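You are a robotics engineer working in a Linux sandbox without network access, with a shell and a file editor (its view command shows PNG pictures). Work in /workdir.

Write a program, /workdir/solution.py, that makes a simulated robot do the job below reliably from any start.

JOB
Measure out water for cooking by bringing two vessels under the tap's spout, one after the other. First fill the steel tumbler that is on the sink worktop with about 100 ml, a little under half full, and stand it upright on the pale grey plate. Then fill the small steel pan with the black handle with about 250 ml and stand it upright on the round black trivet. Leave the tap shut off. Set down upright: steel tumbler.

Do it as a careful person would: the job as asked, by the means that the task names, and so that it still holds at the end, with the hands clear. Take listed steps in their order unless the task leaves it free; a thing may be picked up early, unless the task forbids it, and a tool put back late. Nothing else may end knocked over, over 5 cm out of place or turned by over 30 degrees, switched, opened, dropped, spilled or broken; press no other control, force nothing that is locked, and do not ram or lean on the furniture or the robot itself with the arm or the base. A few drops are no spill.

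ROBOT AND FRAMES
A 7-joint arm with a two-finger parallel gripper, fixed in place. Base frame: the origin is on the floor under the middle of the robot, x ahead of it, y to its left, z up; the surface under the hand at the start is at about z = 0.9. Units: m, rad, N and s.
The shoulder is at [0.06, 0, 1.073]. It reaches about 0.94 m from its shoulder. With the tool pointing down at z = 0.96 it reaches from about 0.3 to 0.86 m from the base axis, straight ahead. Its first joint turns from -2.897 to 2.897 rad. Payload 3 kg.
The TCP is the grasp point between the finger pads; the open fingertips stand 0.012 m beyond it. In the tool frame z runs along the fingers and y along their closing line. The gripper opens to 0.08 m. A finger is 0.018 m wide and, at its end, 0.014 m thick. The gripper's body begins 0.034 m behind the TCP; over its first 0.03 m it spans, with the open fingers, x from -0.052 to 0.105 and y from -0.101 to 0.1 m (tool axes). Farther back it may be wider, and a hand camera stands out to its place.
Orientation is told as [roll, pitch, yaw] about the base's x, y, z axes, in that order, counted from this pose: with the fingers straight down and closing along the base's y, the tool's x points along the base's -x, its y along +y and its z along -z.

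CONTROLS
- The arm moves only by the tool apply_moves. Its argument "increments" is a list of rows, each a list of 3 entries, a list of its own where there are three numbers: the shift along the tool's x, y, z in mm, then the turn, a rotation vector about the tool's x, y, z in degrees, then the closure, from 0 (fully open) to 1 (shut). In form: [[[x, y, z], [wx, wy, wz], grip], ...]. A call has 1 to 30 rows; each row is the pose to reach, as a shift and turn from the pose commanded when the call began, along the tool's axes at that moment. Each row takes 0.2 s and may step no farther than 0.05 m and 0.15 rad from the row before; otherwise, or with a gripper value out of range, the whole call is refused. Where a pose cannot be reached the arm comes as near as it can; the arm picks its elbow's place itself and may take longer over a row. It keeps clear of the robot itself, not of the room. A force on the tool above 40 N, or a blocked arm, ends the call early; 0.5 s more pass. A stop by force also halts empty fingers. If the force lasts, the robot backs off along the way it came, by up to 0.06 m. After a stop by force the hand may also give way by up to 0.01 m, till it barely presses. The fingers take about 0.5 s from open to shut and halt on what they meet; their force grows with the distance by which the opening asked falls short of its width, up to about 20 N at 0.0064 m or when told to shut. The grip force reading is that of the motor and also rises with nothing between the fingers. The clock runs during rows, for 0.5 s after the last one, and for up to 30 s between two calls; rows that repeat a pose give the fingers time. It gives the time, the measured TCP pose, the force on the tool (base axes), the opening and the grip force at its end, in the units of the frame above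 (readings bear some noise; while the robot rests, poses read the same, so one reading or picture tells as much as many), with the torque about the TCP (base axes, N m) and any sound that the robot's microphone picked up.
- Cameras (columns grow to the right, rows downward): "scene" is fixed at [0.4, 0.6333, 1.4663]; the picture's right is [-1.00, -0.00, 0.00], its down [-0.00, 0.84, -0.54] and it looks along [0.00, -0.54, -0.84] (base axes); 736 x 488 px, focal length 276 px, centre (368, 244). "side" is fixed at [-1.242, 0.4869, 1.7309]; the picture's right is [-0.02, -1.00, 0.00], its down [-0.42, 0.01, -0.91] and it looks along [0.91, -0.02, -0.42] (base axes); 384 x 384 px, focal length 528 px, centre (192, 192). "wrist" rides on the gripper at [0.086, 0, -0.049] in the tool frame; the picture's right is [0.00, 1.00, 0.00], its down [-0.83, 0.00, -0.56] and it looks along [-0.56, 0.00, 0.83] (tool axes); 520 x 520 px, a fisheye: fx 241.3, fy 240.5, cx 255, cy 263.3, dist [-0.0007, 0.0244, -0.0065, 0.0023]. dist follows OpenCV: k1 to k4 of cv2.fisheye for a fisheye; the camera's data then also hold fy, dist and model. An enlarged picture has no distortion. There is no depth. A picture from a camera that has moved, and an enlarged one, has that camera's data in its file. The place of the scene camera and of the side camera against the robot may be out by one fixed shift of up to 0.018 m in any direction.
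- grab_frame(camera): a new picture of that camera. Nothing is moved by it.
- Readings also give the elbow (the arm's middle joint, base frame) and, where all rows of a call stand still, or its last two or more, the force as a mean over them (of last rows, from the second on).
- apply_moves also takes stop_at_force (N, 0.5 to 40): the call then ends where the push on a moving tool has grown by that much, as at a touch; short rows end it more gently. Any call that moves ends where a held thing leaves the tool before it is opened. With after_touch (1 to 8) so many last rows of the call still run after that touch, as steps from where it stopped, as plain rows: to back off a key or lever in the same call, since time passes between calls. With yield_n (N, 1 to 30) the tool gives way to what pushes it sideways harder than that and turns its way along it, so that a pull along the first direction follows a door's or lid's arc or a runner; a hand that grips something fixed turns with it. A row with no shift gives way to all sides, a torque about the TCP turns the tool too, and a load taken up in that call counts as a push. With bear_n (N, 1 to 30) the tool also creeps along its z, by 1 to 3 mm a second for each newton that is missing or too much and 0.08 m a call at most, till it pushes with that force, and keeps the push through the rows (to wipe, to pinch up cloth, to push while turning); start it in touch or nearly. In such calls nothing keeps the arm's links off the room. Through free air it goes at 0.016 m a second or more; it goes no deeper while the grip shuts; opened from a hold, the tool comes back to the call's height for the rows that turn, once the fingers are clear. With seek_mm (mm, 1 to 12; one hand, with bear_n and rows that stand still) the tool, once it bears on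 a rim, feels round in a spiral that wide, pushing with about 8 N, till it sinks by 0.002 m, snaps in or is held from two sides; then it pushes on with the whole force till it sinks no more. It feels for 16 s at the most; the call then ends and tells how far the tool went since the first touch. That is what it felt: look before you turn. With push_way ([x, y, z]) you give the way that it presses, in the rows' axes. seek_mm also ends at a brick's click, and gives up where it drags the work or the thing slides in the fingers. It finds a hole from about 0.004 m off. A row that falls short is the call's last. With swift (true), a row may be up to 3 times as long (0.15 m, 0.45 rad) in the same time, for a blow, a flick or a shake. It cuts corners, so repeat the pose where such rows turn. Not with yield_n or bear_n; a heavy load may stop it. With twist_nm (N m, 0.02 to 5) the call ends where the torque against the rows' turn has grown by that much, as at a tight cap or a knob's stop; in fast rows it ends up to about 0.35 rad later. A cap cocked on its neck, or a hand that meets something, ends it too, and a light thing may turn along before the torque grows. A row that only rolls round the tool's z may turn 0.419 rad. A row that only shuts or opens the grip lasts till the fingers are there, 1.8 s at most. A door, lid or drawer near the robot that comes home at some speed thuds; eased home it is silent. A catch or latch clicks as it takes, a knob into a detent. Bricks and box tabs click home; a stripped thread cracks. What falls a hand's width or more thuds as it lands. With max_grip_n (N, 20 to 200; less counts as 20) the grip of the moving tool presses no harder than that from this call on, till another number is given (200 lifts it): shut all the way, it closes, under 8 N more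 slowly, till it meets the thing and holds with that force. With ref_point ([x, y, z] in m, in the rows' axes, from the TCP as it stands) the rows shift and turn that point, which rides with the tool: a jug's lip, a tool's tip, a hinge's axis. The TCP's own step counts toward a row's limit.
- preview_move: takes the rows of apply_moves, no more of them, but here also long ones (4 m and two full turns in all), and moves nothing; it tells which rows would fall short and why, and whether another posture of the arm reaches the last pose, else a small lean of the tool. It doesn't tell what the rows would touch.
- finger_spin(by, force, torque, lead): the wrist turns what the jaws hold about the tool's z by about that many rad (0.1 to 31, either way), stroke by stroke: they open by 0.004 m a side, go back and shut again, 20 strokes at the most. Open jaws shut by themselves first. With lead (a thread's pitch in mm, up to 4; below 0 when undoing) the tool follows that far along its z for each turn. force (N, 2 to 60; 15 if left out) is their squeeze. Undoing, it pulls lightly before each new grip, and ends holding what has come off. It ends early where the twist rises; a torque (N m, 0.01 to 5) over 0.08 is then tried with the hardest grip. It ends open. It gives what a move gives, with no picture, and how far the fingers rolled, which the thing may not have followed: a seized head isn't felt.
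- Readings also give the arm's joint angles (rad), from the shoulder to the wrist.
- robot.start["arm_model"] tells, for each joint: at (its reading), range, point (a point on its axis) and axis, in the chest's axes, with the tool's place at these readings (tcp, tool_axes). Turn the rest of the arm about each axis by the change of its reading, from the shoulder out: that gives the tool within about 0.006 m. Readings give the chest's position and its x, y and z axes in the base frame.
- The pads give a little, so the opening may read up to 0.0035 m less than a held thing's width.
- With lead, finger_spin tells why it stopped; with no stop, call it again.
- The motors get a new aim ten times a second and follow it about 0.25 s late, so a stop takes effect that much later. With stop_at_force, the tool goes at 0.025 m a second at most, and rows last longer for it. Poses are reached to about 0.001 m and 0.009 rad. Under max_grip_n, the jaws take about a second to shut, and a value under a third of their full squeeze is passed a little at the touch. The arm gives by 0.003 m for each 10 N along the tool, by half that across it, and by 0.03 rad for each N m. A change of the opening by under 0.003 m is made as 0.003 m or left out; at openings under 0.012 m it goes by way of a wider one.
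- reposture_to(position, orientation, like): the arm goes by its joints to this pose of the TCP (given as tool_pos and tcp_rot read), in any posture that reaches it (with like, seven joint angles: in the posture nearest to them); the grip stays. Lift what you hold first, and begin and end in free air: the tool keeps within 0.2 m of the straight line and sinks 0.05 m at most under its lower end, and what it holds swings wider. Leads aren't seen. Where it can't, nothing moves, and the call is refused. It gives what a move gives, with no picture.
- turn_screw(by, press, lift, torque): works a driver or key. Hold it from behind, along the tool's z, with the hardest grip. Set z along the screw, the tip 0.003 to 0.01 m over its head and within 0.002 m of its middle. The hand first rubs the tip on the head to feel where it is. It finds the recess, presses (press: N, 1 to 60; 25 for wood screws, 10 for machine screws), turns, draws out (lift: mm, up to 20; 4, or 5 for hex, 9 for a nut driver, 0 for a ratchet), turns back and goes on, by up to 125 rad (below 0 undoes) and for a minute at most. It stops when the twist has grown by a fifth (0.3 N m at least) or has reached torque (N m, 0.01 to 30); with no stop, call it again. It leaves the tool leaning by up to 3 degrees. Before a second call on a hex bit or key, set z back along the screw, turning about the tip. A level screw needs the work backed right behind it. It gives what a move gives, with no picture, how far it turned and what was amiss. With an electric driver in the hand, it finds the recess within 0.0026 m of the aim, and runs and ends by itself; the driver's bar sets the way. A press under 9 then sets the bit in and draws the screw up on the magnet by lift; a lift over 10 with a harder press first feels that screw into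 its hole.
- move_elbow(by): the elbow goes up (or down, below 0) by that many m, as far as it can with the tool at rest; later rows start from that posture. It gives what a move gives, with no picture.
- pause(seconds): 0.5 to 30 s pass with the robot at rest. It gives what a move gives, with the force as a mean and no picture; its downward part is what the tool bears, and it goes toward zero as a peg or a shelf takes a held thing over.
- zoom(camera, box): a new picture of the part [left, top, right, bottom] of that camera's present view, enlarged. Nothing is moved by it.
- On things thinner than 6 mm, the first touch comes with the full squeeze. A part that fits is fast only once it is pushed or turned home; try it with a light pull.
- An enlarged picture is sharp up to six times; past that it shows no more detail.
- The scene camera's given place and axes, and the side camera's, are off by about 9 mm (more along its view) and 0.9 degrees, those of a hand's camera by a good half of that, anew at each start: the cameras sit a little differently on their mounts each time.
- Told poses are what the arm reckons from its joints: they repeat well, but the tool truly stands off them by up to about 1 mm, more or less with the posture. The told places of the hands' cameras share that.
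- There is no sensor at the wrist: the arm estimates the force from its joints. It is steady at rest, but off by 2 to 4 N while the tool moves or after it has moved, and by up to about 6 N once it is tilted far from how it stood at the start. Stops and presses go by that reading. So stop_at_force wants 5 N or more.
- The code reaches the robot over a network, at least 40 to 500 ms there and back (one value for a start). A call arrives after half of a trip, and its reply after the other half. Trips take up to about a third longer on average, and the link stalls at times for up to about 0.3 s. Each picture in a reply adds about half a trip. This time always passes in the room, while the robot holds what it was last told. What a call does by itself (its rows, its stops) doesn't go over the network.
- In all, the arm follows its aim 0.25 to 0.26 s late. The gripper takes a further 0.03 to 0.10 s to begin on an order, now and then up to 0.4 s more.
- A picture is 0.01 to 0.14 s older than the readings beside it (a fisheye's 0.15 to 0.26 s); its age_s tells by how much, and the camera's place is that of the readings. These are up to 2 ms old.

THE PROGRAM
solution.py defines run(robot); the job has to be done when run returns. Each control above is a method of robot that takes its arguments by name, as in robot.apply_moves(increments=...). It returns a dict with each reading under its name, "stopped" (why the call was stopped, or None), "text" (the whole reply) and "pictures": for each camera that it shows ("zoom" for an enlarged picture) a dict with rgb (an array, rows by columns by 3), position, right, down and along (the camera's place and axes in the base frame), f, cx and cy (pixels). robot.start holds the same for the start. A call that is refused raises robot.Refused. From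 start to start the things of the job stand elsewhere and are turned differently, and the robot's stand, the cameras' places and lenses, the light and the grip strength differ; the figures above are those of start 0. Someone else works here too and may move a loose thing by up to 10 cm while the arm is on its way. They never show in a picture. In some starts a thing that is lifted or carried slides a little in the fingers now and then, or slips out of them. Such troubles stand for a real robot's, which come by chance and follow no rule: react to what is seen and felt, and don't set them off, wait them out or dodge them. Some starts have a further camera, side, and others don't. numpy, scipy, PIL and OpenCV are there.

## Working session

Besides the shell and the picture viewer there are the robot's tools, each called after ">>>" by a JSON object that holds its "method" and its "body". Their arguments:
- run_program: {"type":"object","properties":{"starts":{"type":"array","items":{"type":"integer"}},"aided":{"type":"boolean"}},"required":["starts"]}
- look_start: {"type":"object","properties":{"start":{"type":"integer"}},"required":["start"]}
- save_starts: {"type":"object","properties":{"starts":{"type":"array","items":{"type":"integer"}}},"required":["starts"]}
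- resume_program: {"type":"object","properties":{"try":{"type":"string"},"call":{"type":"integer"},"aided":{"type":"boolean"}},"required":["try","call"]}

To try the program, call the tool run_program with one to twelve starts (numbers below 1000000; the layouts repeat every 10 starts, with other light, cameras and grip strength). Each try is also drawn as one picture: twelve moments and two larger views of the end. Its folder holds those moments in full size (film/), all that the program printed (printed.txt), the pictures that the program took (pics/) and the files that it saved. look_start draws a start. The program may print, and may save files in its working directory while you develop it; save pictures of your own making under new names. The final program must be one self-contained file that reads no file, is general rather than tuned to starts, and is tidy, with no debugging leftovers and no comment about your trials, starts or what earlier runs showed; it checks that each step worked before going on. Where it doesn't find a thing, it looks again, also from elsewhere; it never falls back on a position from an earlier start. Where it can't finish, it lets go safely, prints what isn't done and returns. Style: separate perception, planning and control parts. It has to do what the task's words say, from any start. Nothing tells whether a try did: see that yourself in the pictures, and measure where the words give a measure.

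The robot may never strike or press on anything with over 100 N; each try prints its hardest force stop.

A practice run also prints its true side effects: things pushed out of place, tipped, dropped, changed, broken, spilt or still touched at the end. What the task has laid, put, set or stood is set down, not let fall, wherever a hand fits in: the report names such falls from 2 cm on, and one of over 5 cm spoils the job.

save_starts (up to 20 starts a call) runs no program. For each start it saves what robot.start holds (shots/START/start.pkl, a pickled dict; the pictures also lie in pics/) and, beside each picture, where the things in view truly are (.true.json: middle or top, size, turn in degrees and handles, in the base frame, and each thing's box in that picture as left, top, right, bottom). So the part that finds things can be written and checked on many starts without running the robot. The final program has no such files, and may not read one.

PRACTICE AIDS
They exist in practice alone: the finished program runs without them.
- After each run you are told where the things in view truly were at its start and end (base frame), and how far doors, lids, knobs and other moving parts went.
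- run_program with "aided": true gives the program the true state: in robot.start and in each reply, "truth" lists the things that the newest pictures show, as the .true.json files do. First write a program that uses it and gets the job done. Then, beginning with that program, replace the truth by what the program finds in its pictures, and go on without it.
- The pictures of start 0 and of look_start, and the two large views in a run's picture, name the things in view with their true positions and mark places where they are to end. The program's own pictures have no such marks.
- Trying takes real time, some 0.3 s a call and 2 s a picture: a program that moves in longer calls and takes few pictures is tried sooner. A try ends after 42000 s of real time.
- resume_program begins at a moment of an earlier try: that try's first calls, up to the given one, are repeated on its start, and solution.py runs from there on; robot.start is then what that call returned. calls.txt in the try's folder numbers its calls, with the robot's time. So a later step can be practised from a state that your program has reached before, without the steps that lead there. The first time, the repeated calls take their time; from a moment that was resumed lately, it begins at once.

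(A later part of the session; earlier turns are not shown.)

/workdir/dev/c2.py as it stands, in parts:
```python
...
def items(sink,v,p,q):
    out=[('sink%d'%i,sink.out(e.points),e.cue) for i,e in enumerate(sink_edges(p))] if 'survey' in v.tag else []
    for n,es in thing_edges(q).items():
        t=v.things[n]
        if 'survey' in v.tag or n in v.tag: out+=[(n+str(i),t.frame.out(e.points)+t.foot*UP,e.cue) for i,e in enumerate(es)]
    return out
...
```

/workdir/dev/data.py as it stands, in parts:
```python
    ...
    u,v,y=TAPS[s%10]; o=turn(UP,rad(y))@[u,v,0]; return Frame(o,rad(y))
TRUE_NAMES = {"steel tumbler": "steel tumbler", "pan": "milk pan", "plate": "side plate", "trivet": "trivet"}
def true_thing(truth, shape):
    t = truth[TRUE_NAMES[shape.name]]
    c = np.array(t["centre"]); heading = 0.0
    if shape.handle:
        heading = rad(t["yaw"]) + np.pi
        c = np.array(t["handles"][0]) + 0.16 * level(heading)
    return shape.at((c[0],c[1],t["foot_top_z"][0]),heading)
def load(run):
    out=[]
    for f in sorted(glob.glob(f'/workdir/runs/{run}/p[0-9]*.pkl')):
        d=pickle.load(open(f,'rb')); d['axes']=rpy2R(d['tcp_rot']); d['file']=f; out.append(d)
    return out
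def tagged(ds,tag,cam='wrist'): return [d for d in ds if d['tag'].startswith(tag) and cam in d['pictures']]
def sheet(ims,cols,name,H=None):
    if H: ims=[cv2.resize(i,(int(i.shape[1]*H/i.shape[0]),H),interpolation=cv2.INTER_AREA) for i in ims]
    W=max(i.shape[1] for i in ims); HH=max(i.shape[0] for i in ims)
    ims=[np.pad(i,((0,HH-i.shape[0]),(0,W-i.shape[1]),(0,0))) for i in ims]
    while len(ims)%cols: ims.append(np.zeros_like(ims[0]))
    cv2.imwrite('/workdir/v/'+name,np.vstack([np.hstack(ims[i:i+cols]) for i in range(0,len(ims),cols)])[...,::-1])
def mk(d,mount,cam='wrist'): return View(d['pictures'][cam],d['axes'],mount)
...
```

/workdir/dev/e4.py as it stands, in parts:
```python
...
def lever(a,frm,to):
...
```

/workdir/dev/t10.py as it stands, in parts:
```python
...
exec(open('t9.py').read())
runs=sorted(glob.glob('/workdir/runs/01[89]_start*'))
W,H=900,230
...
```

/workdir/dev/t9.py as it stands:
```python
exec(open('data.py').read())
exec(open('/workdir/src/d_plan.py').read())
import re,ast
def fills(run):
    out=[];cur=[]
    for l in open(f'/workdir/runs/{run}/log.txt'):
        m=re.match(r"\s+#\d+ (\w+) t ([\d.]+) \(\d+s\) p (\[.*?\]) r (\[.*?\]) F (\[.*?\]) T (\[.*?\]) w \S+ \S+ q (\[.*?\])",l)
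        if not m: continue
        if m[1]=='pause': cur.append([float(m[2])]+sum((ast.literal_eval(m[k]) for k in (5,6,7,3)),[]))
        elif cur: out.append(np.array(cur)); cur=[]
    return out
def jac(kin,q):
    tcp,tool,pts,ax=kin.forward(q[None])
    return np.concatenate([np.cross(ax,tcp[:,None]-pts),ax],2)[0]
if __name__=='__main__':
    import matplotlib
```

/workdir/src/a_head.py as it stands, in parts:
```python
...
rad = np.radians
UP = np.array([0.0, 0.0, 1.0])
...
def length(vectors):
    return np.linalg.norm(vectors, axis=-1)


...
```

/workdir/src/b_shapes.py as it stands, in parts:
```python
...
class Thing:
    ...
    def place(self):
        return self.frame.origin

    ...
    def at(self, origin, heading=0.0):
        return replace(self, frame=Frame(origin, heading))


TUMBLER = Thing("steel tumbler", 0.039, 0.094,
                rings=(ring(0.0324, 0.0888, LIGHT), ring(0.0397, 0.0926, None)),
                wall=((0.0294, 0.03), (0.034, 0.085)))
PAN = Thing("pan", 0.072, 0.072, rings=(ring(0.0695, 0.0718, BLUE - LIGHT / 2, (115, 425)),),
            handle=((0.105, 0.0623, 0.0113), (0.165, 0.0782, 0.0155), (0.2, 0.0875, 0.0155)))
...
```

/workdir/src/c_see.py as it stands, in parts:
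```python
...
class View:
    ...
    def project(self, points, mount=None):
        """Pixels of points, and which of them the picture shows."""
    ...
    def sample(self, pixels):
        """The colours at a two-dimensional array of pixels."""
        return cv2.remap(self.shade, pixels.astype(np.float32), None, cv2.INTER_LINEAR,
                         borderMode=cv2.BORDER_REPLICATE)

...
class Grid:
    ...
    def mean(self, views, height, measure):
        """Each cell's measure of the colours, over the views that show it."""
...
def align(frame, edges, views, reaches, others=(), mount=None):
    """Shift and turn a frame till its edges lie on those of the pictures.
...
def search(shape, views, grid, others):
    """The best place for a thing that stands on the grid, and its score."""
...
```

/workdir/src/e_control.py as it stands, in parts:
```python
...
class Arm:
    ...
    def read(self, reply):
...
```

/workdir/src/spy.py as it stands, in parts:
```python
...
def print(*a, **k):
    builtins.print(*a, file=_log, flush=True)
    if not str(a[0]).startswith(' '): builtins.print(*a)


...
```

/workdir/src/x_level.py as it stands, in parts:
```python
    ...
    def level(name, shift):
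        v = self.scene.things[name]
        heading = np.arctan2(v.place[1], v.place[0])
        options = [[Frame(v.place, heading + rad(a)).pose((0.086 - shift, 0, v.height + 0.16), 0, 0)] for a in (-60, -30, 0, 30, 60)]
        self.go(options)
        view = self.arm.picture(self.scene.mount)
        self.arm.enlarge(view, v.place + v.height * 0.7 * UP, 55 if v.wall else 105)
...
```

View /workdir/v/w1.png

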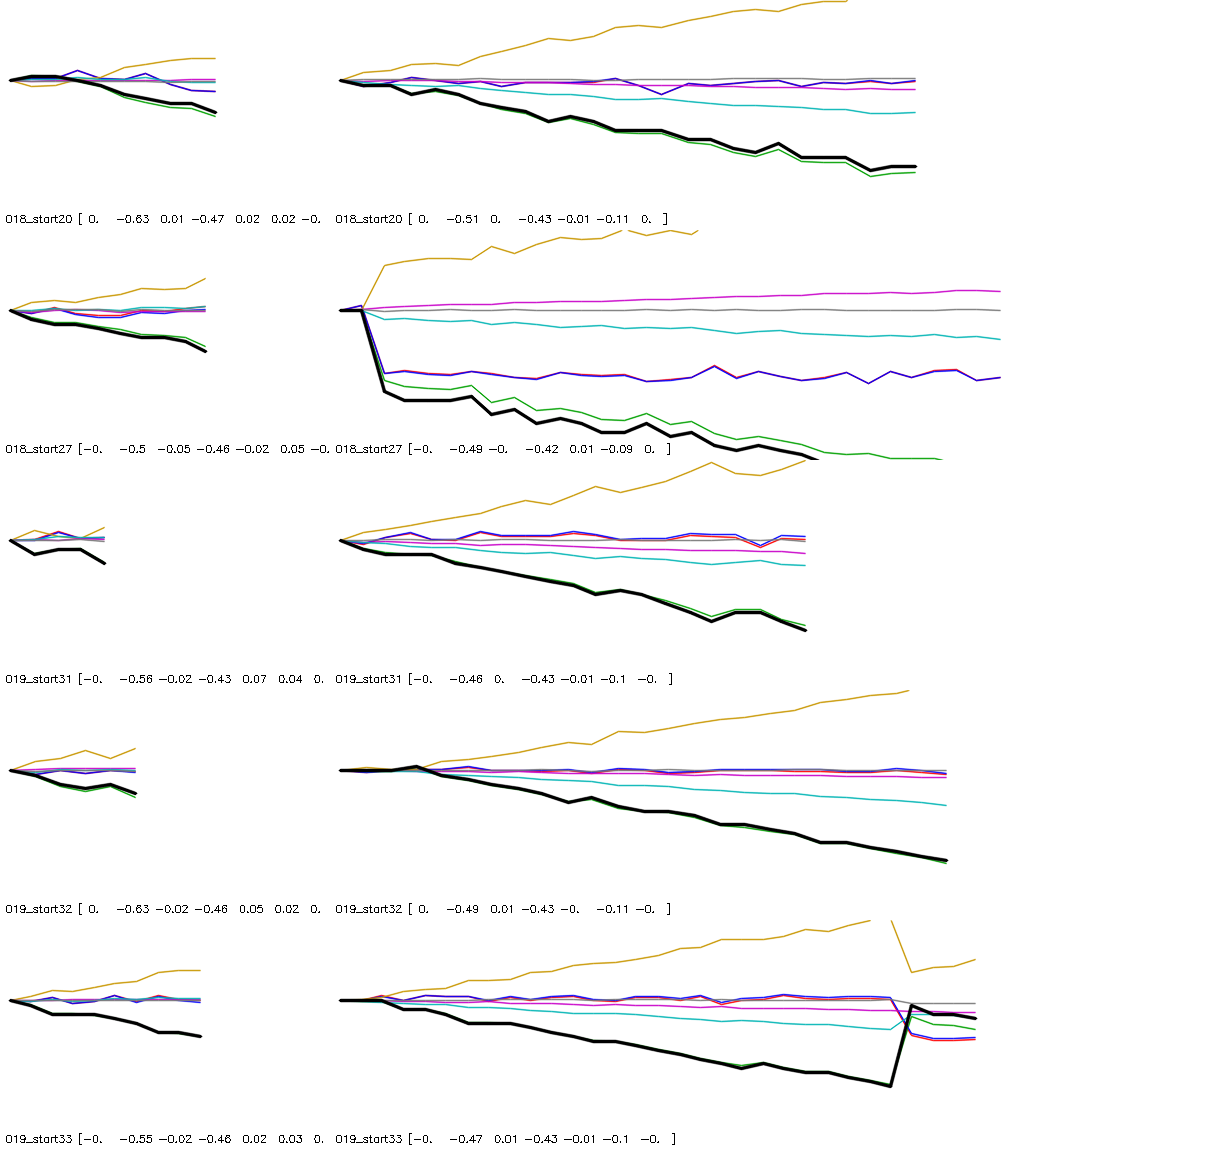

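View /workdir/v/w2.png

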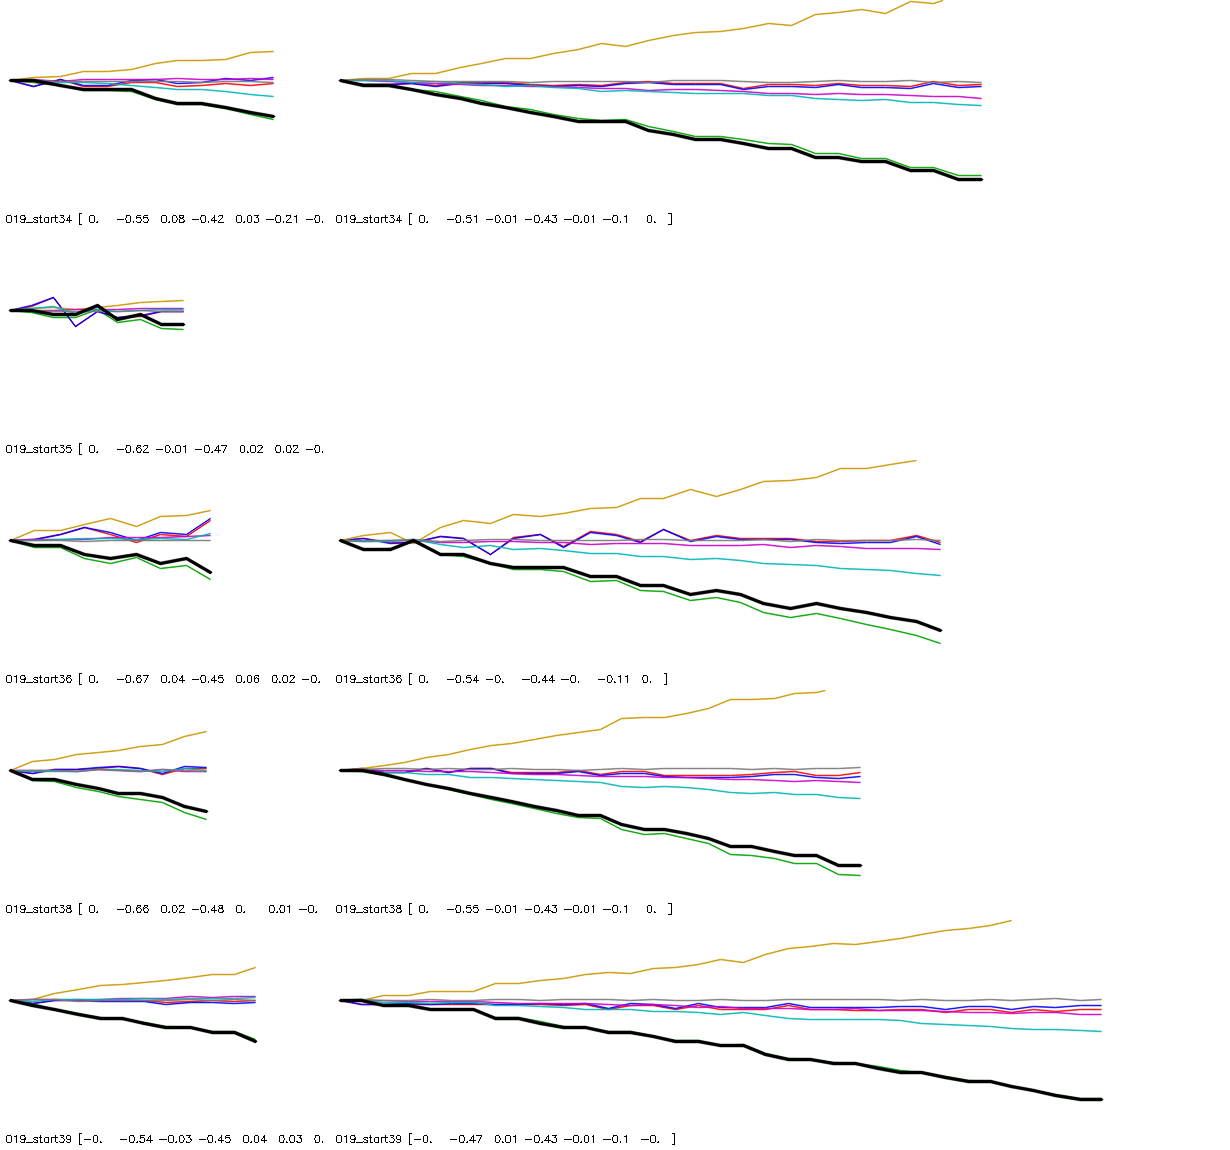

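View /workdir/v/tr.png

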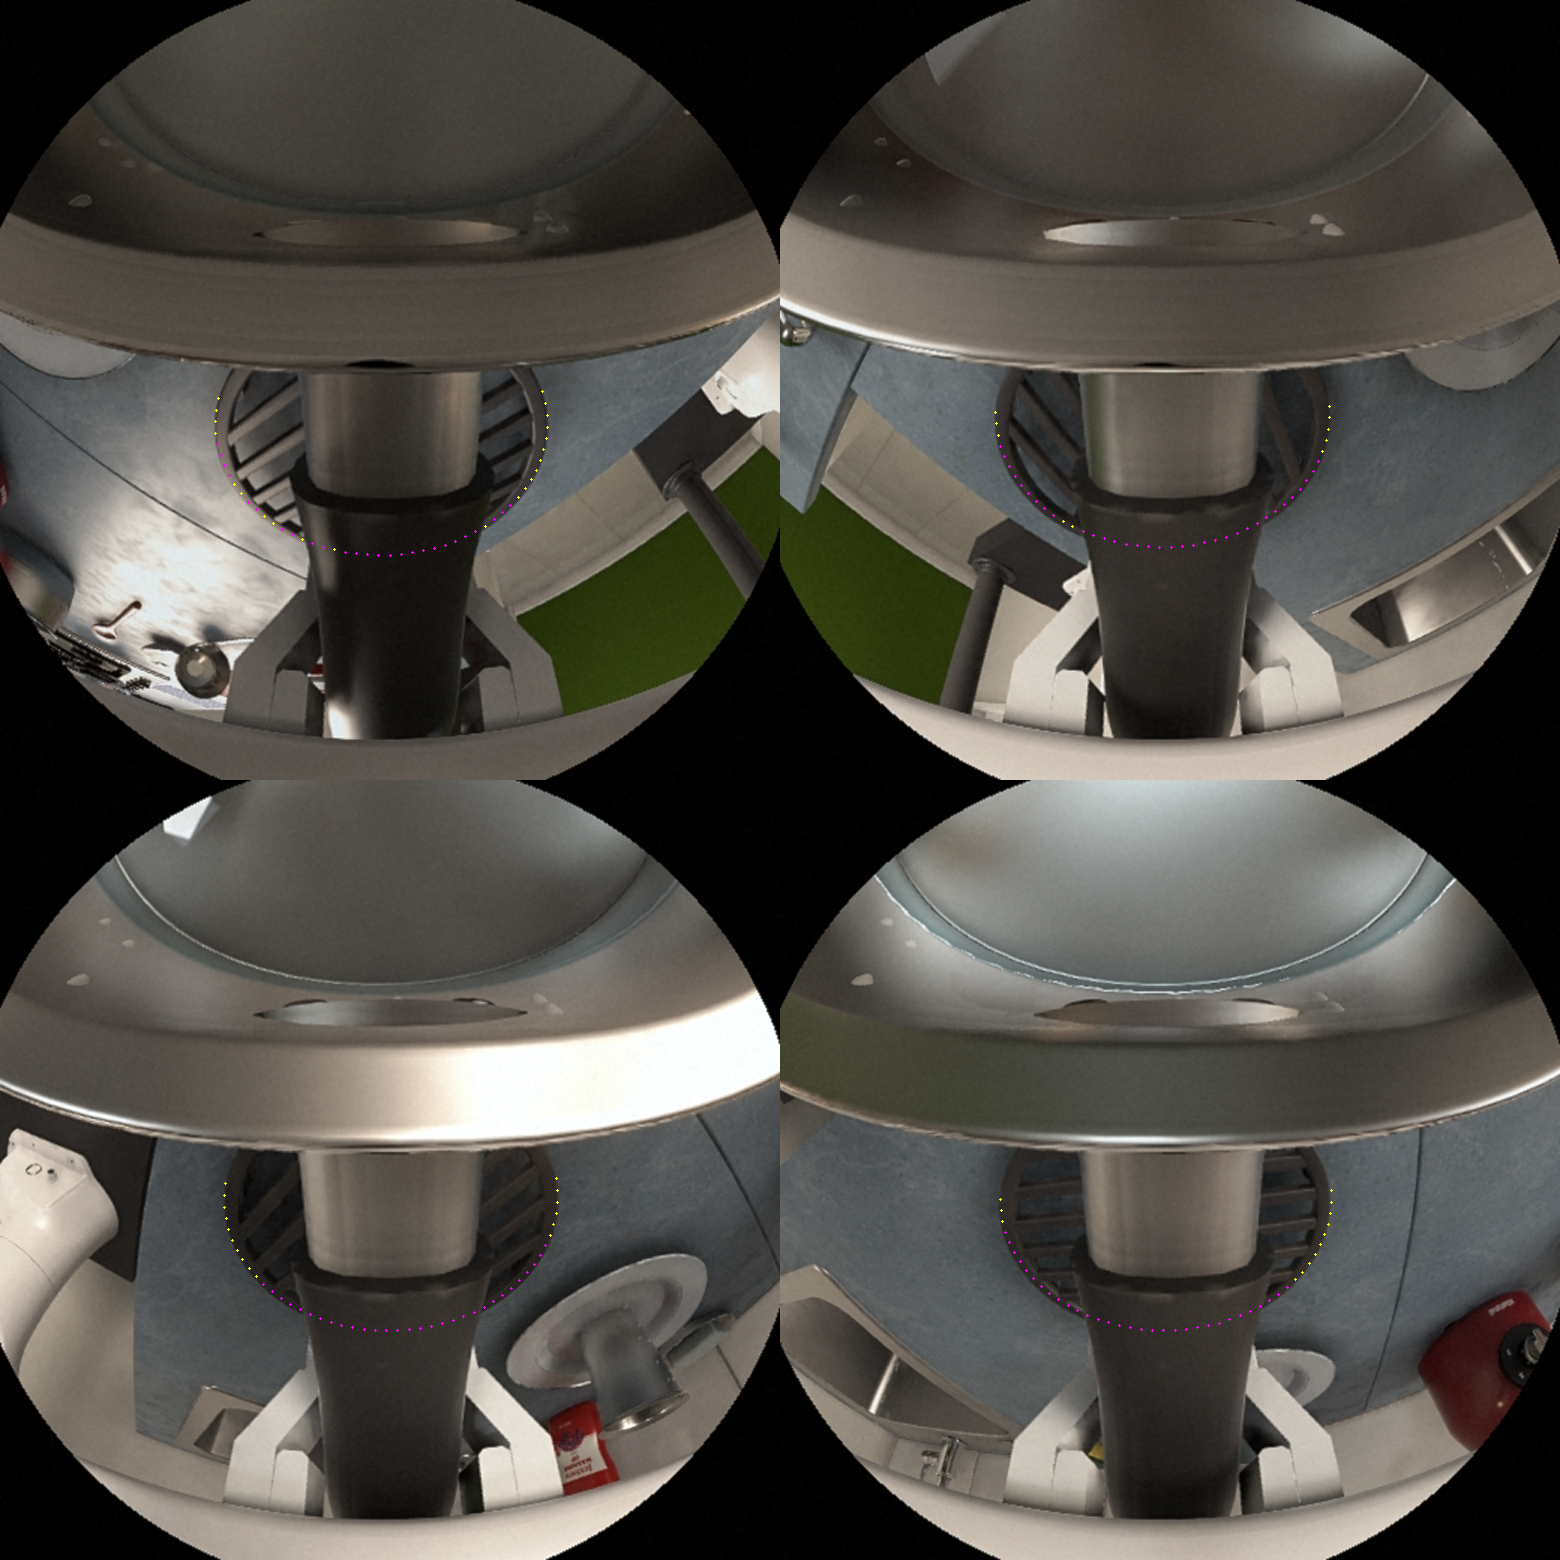

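```bash
cd /workdir/dev; cat > lev.py <<'E'
exec(open('data.py').read())
import re,ast
def level_views(run):
    txt=open(f'/workdir/runs/{run}/log.txt').read()
    m=re.search(r'MOUNT (\[.*\])',txt)
    if not m: return {}
    mount=np.array(ast.literal_eval(m[1]))
    ds=[d for d in load(run) if 'level' in d['tag']]
    out={}
    zs=[d for d in ds if 'zoom' in d['pictures']]; ws=[d for d in ds if 'wrist' in d['pictures']]
    for name,k in (('steel tumbler',0),('pan',2)):
        m=re.search(r'PLACE '+name+r' (\[.*\])',txt)
        if m and len(zs)>k:
            shape=PAN if name=='pan' else TUMBLER
            views=[mk(d,mount,'zoom') for d in zs[k:k+2]]
            t=shape.at(ast.literal_eval(m[1]), true_thing(zs[k]['known'],shape).frame.heading)
            t=replace(t,frame=align(t.frame,t.rings,views,(0.003,0.002,0.001)))
            out[name]=(t,views,[mk(d,mount) for d in ws[k:k+2]])
    return out
TEAL=np.array([-1,0.5,0.5])
def ringmap(t,views,rs,zs,cue):
    a=level(rad(np.arange(0,360,2.0)))
    M=np.zeros((len(zs),len(rs)))
    for v in views:
        for i,z in enumerate(zs):
            P=t.place+rs[:,None,None]*a+z*UP
            px,sh=v.project(P)
            # visible through the mouth
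            s=(t.place[2]+t.height-0.004-v.position[2])/(P[...,2]-v.position[2])
            mouth=v.position+s[...,None]*(P-v.position)
            vis=length(mouth[...,:2]-t.place[:2])<(0.031 if t.wall else 0.062)
            c=v.sample(px)
            d=np.zeros(c.shape[:2]); k=2
            diff=c[:-2*k]-c[2*k:]
            d[k:-k]=diff@cue if cue is not None else np.minimum(length(diff),0.15)
            M[i]+=(d*vis).sum(1)/np.maximum(vis.sum(1),60)
    return M/len(views)
if __name__=='__main__':
    ims=[]
    for run in sys.argv[1:]:
        for name,(t,views,_) in level_views(run).items():
            rs=np.arange(0.018,0.036,0.0002) if t.wall else np.arange(0.045,0.072,0.0003)
            zs=np.arange(-0.004,0.075,0.0008)
            M=ringmap(t,views,rs,zs,TEAL); N=ringmap(t,views,rs,zs,None)
            i,j=np.unravel_index(M.argmax(),M.shape)
            print(run,name,len(views),'r %.4f z %.4f score %.3f'%(rs[j],zs[i],M.max()))
            for v in views:
                im=v.lens['rgb'].copy()
                for p in v.project(t.place+rs[j]*level(rad(np.arange(0,360,15)))+zs[i]*UP)[0]: cv2.circle(im,tuple(np.round(p).astype(int).tolist()),1,(255,0,0),-1)
                ims.append(im)
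            if len(views)==1: ims.append(0*im)
            for A in (M,N):
                g=np.clip((A-A.min())/(A.max()-A.min())*255,0,255).astype(np.uint8)[::-1]
                ims.append(cv2.resize(np.dstack([g]*3),(520,520),interpolation=cv2.INTER_NEAREST))
    sheet(ims[:16],4,'lev.png',H=400)
E
python3 lev.py 019_start31 019_start32 019_start33 019_start34 019_start36 019_start38
```

```text
019_start31 steel tumbler 2 r 0.0274 z 0.0336 score 0.035
019_start31 pan 2 r 0.0636 z 0.0240 score 0.015
019_start32 steel tumbler 2 r 0.0278 z 0.0352 score 0.077
019_start32 pan 2 r 0.0630 z 0.0280 score 0.056
019_start33 steel tumbler 2 r 0.0268 z 0.0512 score 0.021
019_start33 pan 2 r 0.0627 z 0.0296 score 0.047
```

View /workdir/v/lev.png

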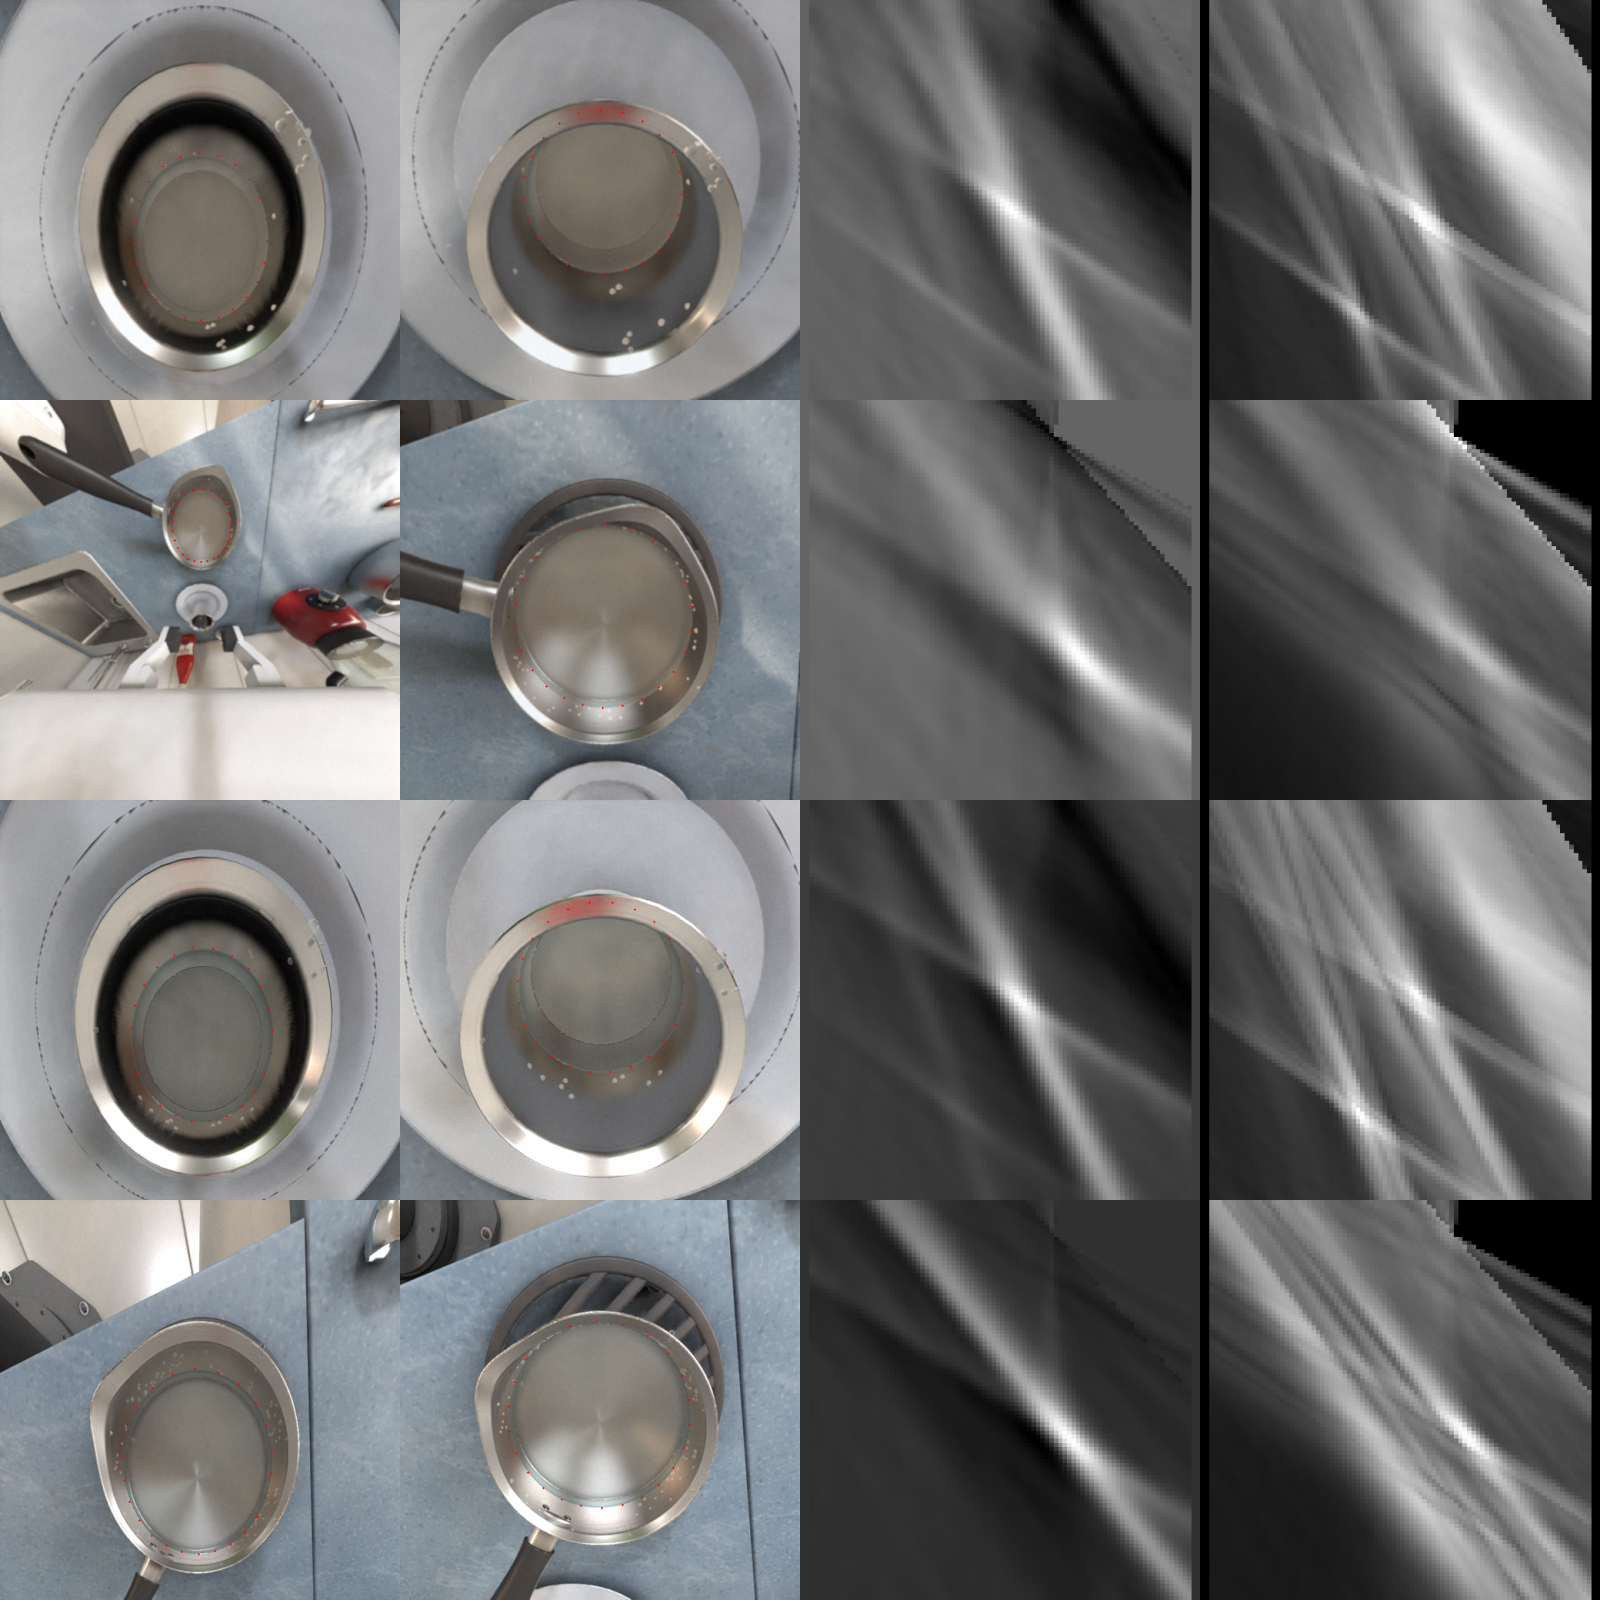

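```bash
cd /workdir/dev; cat > t12.py <<'E'
__name__='x'
exec(open('lev.py').read())
L=level_views('019_start32')
t,views,_=L['pan']
ims=[]
for v in views:
    im=v.lens['rgb'].copy()
    for z,c in ((0,(255,0,0)),(0.005,(0,255,0)),(0.010,(0,0,255))):
        p=v.project(t.place+z*UP)[0]; 
    p=v.project(t.place+0.003*UP)[0].astype(int)
    crop=cv2.resize(im[p[1]-30:p[1]+30,p[0]-30:p[0]+30],None,fx=8,fy=8,interpolation=cv2.INTER_CUBIC)
    for z,c in ((0,(255,0,0)),(0.005,(0,255,0)),(0.010,(0,0,255))):
        q=(v.project(t.place+z*UP)[0]-p+30.5)*8
        cv2.circle(crop,tuple(q.astype(int).tolist()),2,c,-1)
    ims.append(crop)
for run in ('019_start31','019_start32','019_start33'):
    t,views,_=level_views(run)['steel tumbler']
    rs=np.arange(0.02,0.032,0.0002); zs=np.arange(-0.004,0.02,0.0005)
    N=ringmap(t,views,rs,zs,None); i,j=np.unravel_index(N.argmax(),N.shape); print(run,'floor ring',rs[j],zs[i])
ims+= [v.lens['rgb'] for v in views]
sheet(ims,2,'lev.png',H=520)
E
python3 t12.py; grep -h -i "ml\|flow" ../runs/008_start[01]/printed.txt ../runs/016_start0/printed.txt | grep -v "^  #" | head -20
```

```text
019_start31 floor ring 0.02499999999999997 0.013000000000000001
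019_start32 floor ring 0.02499999999999997 0.013500000000000002
019_start33 floor ring 0.027799999999999953 0.0115
flow 9.98 left 0.62
flow 11.92 left 1.27
flow 8.58 left 0.25
flow 9.34 left 1.26
flow 16.84 left 1.11
```

View /workdir/v/lev.png

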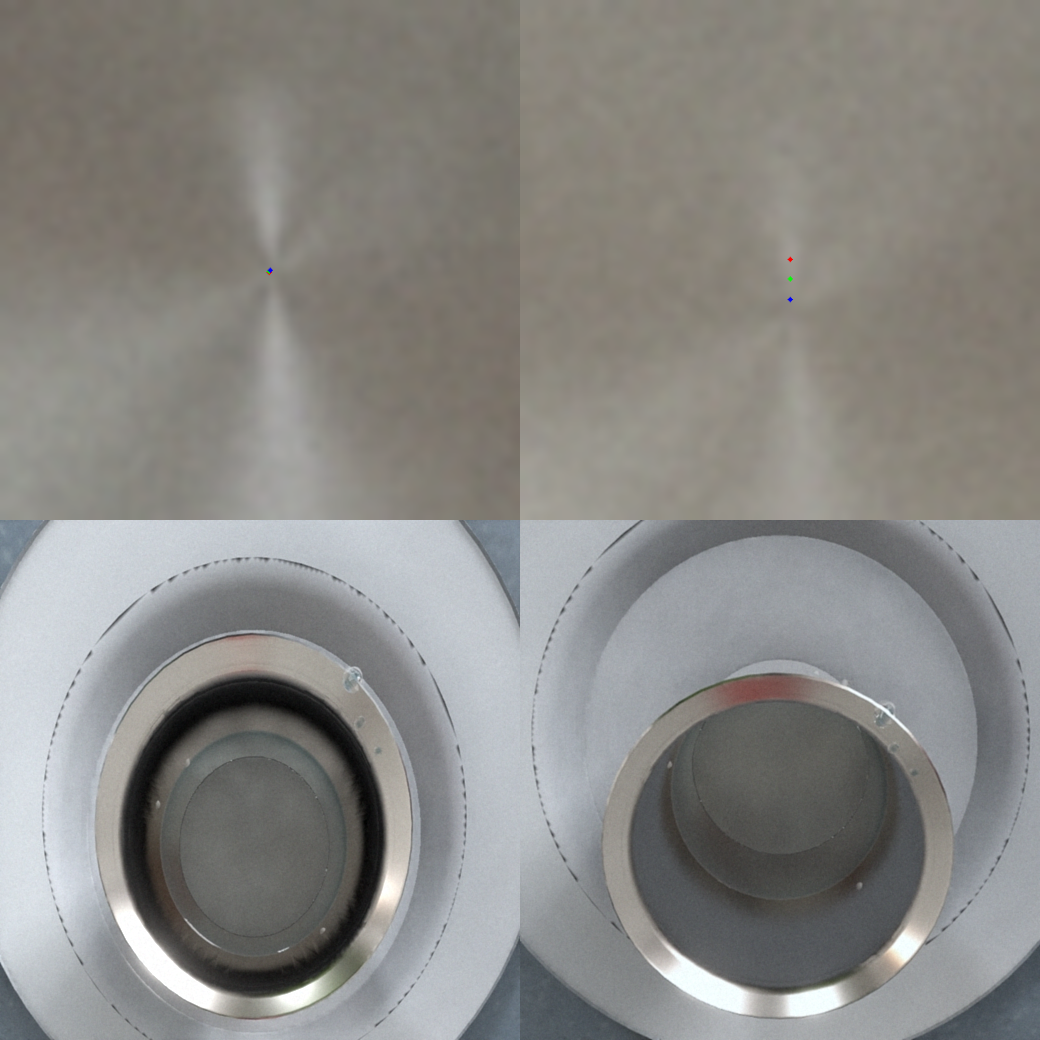

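```bash
cd /workdir/dev; cat > t13.py <<'E'
__name__='x'
exec(open('lev.py').read())
for run in ('019_start31','019_start32','019_start33'):
    t,views,_=level_views(run)['steel tumbler']
    rs=np.arange(0.023,0.0268,0.0001); zs=np.arange(0.0,0.025,0.0003)
    N=ringmap(t,views,rs,zs,None); i,j=np.unravel_index(N.argmax(),N.shape); print(run,'floor ring %.4f %.4f'%(rs[j],zs[i]))
    rs=np.arange(0.026,0.031,0.0001); zs=np.arange(0.028,0.05,0.0003)
    for cue in (TEAL,None):
        N=ringmap(t,views,rs,zs,cue); i,j=np.unravel_index(N.argmax(),N.shape); print(run,'water ring %.4f %.4f'%(rs[j],zs[i]))
for run in ('008_start0','008_start1','016_start0'):
    print(run,[(d['file'][-7:-4],d['tag'],list(d['pictures'])) for d in load(run) if 'zoom' in d['pictures']])
E
python3 t13.py
```

```text
019_start31 floor ring 0.0249 0.0129
019_start31 water ring 0.0274 0.0334
019_start31 water ring 0.0281 0.0304
019_start32 floor ring 0.0252 0.0123
019_start32 water ring 0.0278 0.0352
019_start32 water ring 0.0276 0.0361
019_start33 floor ring 0.0266 0.0153
019_start33 water ring 0.0270 0.0499
019_start33 water ring 0.0306 0.0424
008_start0 [('014', 'zstream_dry', ['zoom']), ('029', 'zstream_wet', ['zoom']), ('030', 'zstream_wet', ['zoom']), ('063', 'zlevel_steel tumbler', ['zoom']), ('104', 'zlevel_pan', ['zoom'])]
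008_start1 [('013', 'zstream_dry', ['zoom']), ('028', 'zstream_wet', ['zoom']), ('029', 'zstream_wet', ['zoom']), ('063', 'zlevel_steel tumbler', ['zoom']), ('107', 'zlevel_pan', ['zoom']), ('126', 'zstream_shut', ['zoom'])]
016_start0 [('014', 'zstream_dry', ['zoom']), ('075', 'zlevel_pan', ['zoom']), ('078', 'zlevel_pan', ['zoom']), ('081', 'zlevel_pan', ['zoom'])]
```

```bash
cd /workdir/dev; cat > t14.py <<'E'
__name__='x'
exec(open('t9.py').read())
runs=sorted(glob.glob('/workdir/runs/01[89]_start*'))
for r in runs:
    run=r.split('/')[-1]
    txt=open(r+'/log.txt').read()
    first=txt[:txt.index('serve/pick')]
    true=re.findall(r'TRUE tap lever.*?now (\S+)',first); est=re.findall(r'lever (?:asked \S+ )?is (\S+)',first)
    ps=re.findall(r'p (\[.*?\]) r .*?turn_lever\n',first)
    fs=fills(run); out=''
    for f in fs:
        d=np.diff(f[:,1:4],axis=0); d-=np.median(d,axis=0); jumps=length(d)>0.7
        rise=span=0; res=[]
        for s in np.split(f,np.flatnonzero(jumps)+1):
            t=s[:,0]-s[:,0].mean(); rise-=t@s[:,3]; span+=t@t
        k=rise/span
        for s in np.split(f,np.flatnonzero(jumps)+1):
            t=s[:,0]-s[:,0].mean(); e=s[:,1:4]-s[:,1:4].mean(0); e[:,2]+=k*t; res.append(e)
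        res=np.concatenate(res); sd=res.std(0)
        ac=(res[1:]*res[:-1]).sum()/(res**2).sum()
        out+=' | flow %.2f +- %.2f sd %s ac %.2f cyc %.2f'%(k/0.00981,np.sqrt((res**2).mean()/span)/0.00981,np.round(sd,2),ac,np.median(np.diff(f[:,0])))
    print(run,'true',true,'est',est,out)
E
python3 t14.py; grep -h "turn_lever$\|TRUE tap" ../runs/019_start39/log.txt ../runs/019_start31/log.txt| cut -c1-150 | head -60
```

```text
018_start20 true ['4.7', '5.7'] est ['4.8', '5.8']  | flow 8.06 +- 0.97 sd [0.07 0.13 0.08] ac 0.27 cyc 1.10 | flow 7.22 +- 0.18 sd [0.08 0.07 0.09] ac 0.03 cyc 1.10
018_start27 true ['0.1', '5.2'] est ['5.2']  | flow 7.95 +- 0.62 sd [0.05 0.08 0.05] ac 0.09 cyc 1.10 | flow 6.47 +- 0.20 sd [0.1  0.09 0.1 ] ac -0.13 cyc 1.10
019_start31 true ['0.3', '6.1'] est ['5.8']  | flow 7.88 +- 2.14 sd [0.05 0.07 0.1 ] ac -0.17 cyc 1.20 | flow 8.41 +- 0.30 sd [0.1  0.1  0.09] ac 0.19 cyc 1.20
019_start32 true ['4.8', '5.5'] est ['4.9', '5.6']  | flow 7.44 +- 1.25 sd [0.09 0.   0.07] ac -0.58 cyc 1.30 | flow 7.28 +- 0.13 sd [0.06 0.04 0.07] ac 0.16 cyc 1.30
019_start33 true ['0.2', '5.3', '5.6'] est ['5.1', '5.3']  | flow 8.25 +- 0.56 sd [0.06 0.05 0.05] ac -0.03 cyc 1.10 | flow 7.24 +- 0.14 sd [0.07 0.05 0.05] ac 0.19 cyc 1.10
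019_start34 true ['0.1', '5.3', '5.4'] est ['5.1']  | flow 6.32 +- 0.33 sd [0.05 0.05 0.05] ac -0.09 cyc 1.20 | flow 7.05 +- 0.10 sd [0.05 0.05 0.05] ac 0.11 cyc 1.20
019_start35 true ['0.3', '5.5', '5.6'] est ['5.2']  | flow 3.44 +- 1.53 sd [0.12 0.16 0.09] ac -0.23 cyc 1.10
019_start36 true ['0.2', '5.5'] est ['5.2']  | flow 6.07 +- 1.05 sd [0.1  0.12 0.08] ac -0.16 cyc 1.25 | flow 6.46 +- 0.23 sd [0.11 0.1  0.08] ac -0.13 cyc 1.25
019_start38 true ['0.3', '4.8', '6.1', '6.2'] est ['4.5', '5.8']  | flow 8.55 +- 0.46 sd [0.04 0.05 0.05] ac 0.01 cyc 1.10 | flow 8.66 +- 0.12 sd [0.05 0.05 0.04] ac 0.14 cyc 1.10
019_start39 true ['0.1', '5.2', '5.3'] est ['5.3']  | flow 6.68 +- 0.24 sd [0.04 0.   0.04] ac -0.16 cyc 1.10 | flow 6.11 +- 0.10 sd [0.08 0.06 0.05] ac 0.51 cyc 1.10
  #10 apply t 24.3 (37s) p [0.4273, -0.095, 1.1699] r [-0.002, -0.084, -0.606] F [-0.5, 0.0, 2.1] T [0.22, -0.11, -0.05] w 0.04 0.0 q [0.11, -0.65, -0
  #13 apply t 35.2 (47s) p [0.7874, -0.3041, 1.0382] r [-0.007, -1.223, 0.623] F [0.8, -2.1, 1.8] T [0.07, -0.04, 0.23] w 0.04 0.0 q [-0.43, 0.68, -0.
  #14 apply t 36.3 (48s) p [0.7876, -0.3036, 1.038] r [0.049, -1.224, 0.573] F [0.8, -2.5, 2.5] T [0.67, 0.32, 0.28] w 0.0115 40.5 q [-0.43, 0.69, -0.
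  #15 apply t 37.1 (49s) p [0.7876, -0.3036, 1.0381] r [0.091, -1.222, 0.533] F [0.8, -2.5, 2.3] T [0.58, 0.23, 0.16] w 0.0115 41.3 q [-0.44, 0.69, -0
      TRUE tap lever [0.788, -0.298, 0.972] tilt None yaw None now 0.1 in tool [0.061 0.002 0.026]
  #16 apply t 38.5 (53s) p [0.7796, -0.3036, 1.0379] r [-0.068, -1.298, 0.68] F [4.8, -4.0, 3.2] T [0.57, 0.42, 0.46] w 0.0115 41.3 q [-0.46, 0.67, -0
      TRUE tap lever [0.786, -0.298, 0.972] tilt None yaw None now 5.2 in tool [0.061 0.002 0.026]
  #17 apply t 39.4 (59s) p [0.7796, -0.3036, 1.0379] r [-0.04, -1.299, 0.655] F [2.6, -2.7, 3.0] T [0.46, 0.29, 0.45] w 0.0115 40.8 q [-0.46, 0.67, -0
  #18 apply t 40.4 (66s) p [0.7795, -0.3036, 1.0378] r [-0.054, -1.295, 0.665] F [1.8, -2.8, 1.9] T [0.26, 0.05, 0.4] w 0.0403 0.1 q [-0.46, 0.67, -0.
      TRUE tap lever [0.786, -0.298, 0.972] tilt None yaw None now 5.3 in tool [0.061 0.002 0.026]
  #19 apply t 42.0 (83s) p [0.7418, -0.3367, 1.0585] r [0.022, -1.218, 0.59] F [1.9, -2.6, 2.8] T [0.14, 0.13, 0.26] w 0.0403 0.1 q [-0.49, 0.6, -0.22
  #122 apply t 221.7 (1259s) p [0.4379, -0.0903, 1.1704] r [0.0, -0.079, -0.611] F [-0.4, -0.2, 0.9] T [0.33, 0.0, -0.25] w 0.0396 0.0 q [-0.04, -0.6,
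  #124 apply t 231.0 (1330s) p [0.7791, -0.3042, 1.0373] r [0.009, -1.306, 0.602] F [0.4, -3.0, 1.9] T [0.06, 0.08, 0.09] w 0.0396 0.1 q [-0.48, 0.67,
  #125 apply t 232.0 (1337s) p [0.779, -0.3042, 1.0374] r [0.009, -1.306, 0.602] F [-0.1, -2.4, 2.0] T [0.09, 0.07, 0.08] w 0.0112 41.0 q [-0.48, 0.67
      TRUE tap lever [0.786, -0.298, 0.972] tilt None yaw None now 5.2 in tool [0.061 0.001 0.026]
  #126 apply t 232.8 (1343s) p [0.779, -0.3042, 1.0374] r [0.009, -1.306, 0.602] F [-0.1, -2.3, 2.0] T [0.08, 0.08, 0.09] w 0.0115 41.1 q [-0.48, 0.67
  #127 apply t 234.7 (1353s) p [0.7869, -0.3041, 1.0378] r [0.164, -1.201, 0.456] F [-11.9, 2.3, 2.0] T [-0.18, -0.46, -0.03] w 0.0115 41.2 q [-0.44, 
      TRUE tap lever [0.788, -0.298, 0.972] tilt None yaw None now -0.0 in tool [0.06  0.    0.028]
  #128 apply t 235.5 (1356s) p [0.7869, -0.3041, 1.0378] r [0.159, -1.201, 0.461] F [-2.6, -1.3, 2.0] T [0.09, -0.09, -0.07] w 0.0115 41.1 q [-0.44, 0
  #129 apply t 236.6 (1358s) p [0.7871, -0.3043, 1.0377] r [0.159, -1.199, 0.461] F [0.3, -2.4, 1.5] T [0.27, -0.04, 0.01] w 0.0403 0.0 q [-0.44, 0.69
  #130 apply t 238.4 (1359s) p [0.7328, -0.3379, 1.053] r [0.007, -1.309, 0.606] F [0.9, -1.9, 2.5] T [0.21, 0.03, 0.4] w 0.0403 0.0 q [-0.52, 0.6, -0
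  #11 apply t 26.9 (39s) p [0.4275, -0.0413, 1.1698] r [0.002, -0.093, -0.611] F [-0.1, 0.1, 0.9] T [0.08, -0.13, 0.08] w 0.0399 0.1 q [0.27, -0.69, -
  #14 apply t 38.0 (50s) p [0.7889, -0.2514, 1.0373] r [0.024, -1.223, 0.595] F [1.1, 0.7, 1.4] T [-0.49, 0.31, 0.1] w 0.0399 0.0 q [-0.38, 0.6, -0.16
  #15 apply t 39.0 (52s) p [0.7886, -0.2523, 1.0373] r [0.065, -1.226, 0.557] F [2.5, -0.9, 2.0] T [-0.09, 0.62, 0.08] w 0.0115 36.4 q [-0.38, 0.6, -0
      TRUE tap lever [0.788, -0.248, 0.972] tilt None yaw None now 0.3 in tool [0.061 0.002 0.024]
  #16 apply t 39.9 (53s) p [0.7886, -0.2523, 1.0374] r [0.086, -1.225, 0.539] F [2.8, 0.5, 2.5] T [-0.2, 0.79, 0.18] w 0.0115 37.0 q [-0.39, 0.6, -0.1
  #17 apply t 41.4 (58s) p [0.78, -0.2523, 1.0371] r [-0.105, -1.308, 0.714] F [4.4, -1.5, 1.5] T [-0.03, 0.55, 0.32] w 0.0115 36.5 q [-0.42, 0.58, -0
      TRUE tap lever [0.786, -0.248, 0.972] tilt None yaw None now 6.1 in tool [0.061 0.002 0.024]
  #18 apply t 42.2 (65s) p [0.78, -0.2523, 1.0371] r [-0.091, -1.307, 0.7] F [4.2, -1.1, 1.6] T [-0.15, 0.55, 0.32] w 0.0113 36.5 q [-0.42, 0.58, -0.1
  #19 apply t 43.3 (76s) p [0.7799, -0.2523, 1.037] r [-0.134, -1.311, 0.742] F [3.5, 0.0, 1.0] T [-0.45, 0.38, 0.2] w 0.0403 0.0 q [-0.42, 0.58, -0.1
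  #20 apply t 45.0 (93s) p [0.742, -0.284, 1.0584] r [-0.009, -1.225, 0.621] F [2.8, 0.2, 1.0] T [-0.32, 0.28, 0.13] w 0.0403 0.1 q [-0.44, 0.5, -0.18
  #108 apply t 213.1 (1111s) p [0.4372, -0.0386, 1.17] r [0.007, -0.088, -0.606] F [1.0, 1.5, -0.3] T [-0.23, 0.0, -0.12] w 0.0397 0.1 q [-0.28, -0.63
  #110 apply t 222.5 (1128s) p [0.7804, -0.2511, 1.0375] r [0.014, -1.227, 0.602] F [2.0, 0.8, 0.7] T [-0.46, 0.23, 0.16] w 0.0397 0.0 q [-0.35, 0.58,
  #111 apply t 223.5 (1136s) p [0.7806, -0.2517, 1.0378] r [-0.016, -1.225, 0.628] F [2.2, -1.0, 1.1] T [-0.71, 0.08, 0.18] w 0.0113 36.7 q [-0.35, 0.
      TRUE tap lever [0.786, -0.248, 0.972] tilt None yaw None now 6.3 in tool [0.06  0.    0.028]
  #112 apply t 224.4 (1146s) p [0.7807, -0.2517, 1.0378] r [-0.028, -1.225, 0.639] F [1.6, -0.3, 1.2] T [-0.56, 0.19, 0.21] w 0.0113 36.8 q [-0.35, 0.
  #113 apply t 226.3 (1159s) p [0.7898, -0.2517, 1.038] r [0.126, -1.115, 0.499] F [-9.0, 4.0, 1.1] T [-0.72, -0.31, 0.16] w 0.0113 37.3 q [-0.32, 0.6
      TRUE tap lever [0.788, -0.248, 0.972] tilt None yaw None now -0.0 in tool [0.059 0.    0.03 ]
  #114 apply t 227.2 (1161s) p [0.7898, -0.2517, 1.038] r [0.122, -1.114, 0.503] F [0.0, 0.9, 1.1] T [-0.54, -0.08, 0.12] w 0.0113 36.8 q [-0.32, 0.61
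  #115 apply t 228.2 (1162s) p [0.7899, -0.2517, 1.038] r [0.12, -1.114, 0.505] F [1.1, 0.6, 0.9] T [-0.55, 0.21, 0.1] w 0.0403 0.1 q [-0.32, 0.6, -0.
  #116 apply t 230.1 (1164s) p [0.7333, -0.2846, 1.0587] r [-0.012, -1.215, 0.618] F [2.8, 1.3, 0.8] T [-0.32, 0.35, 0.13] w 0.0403 0.1 q [-0.4, 0.48,
```

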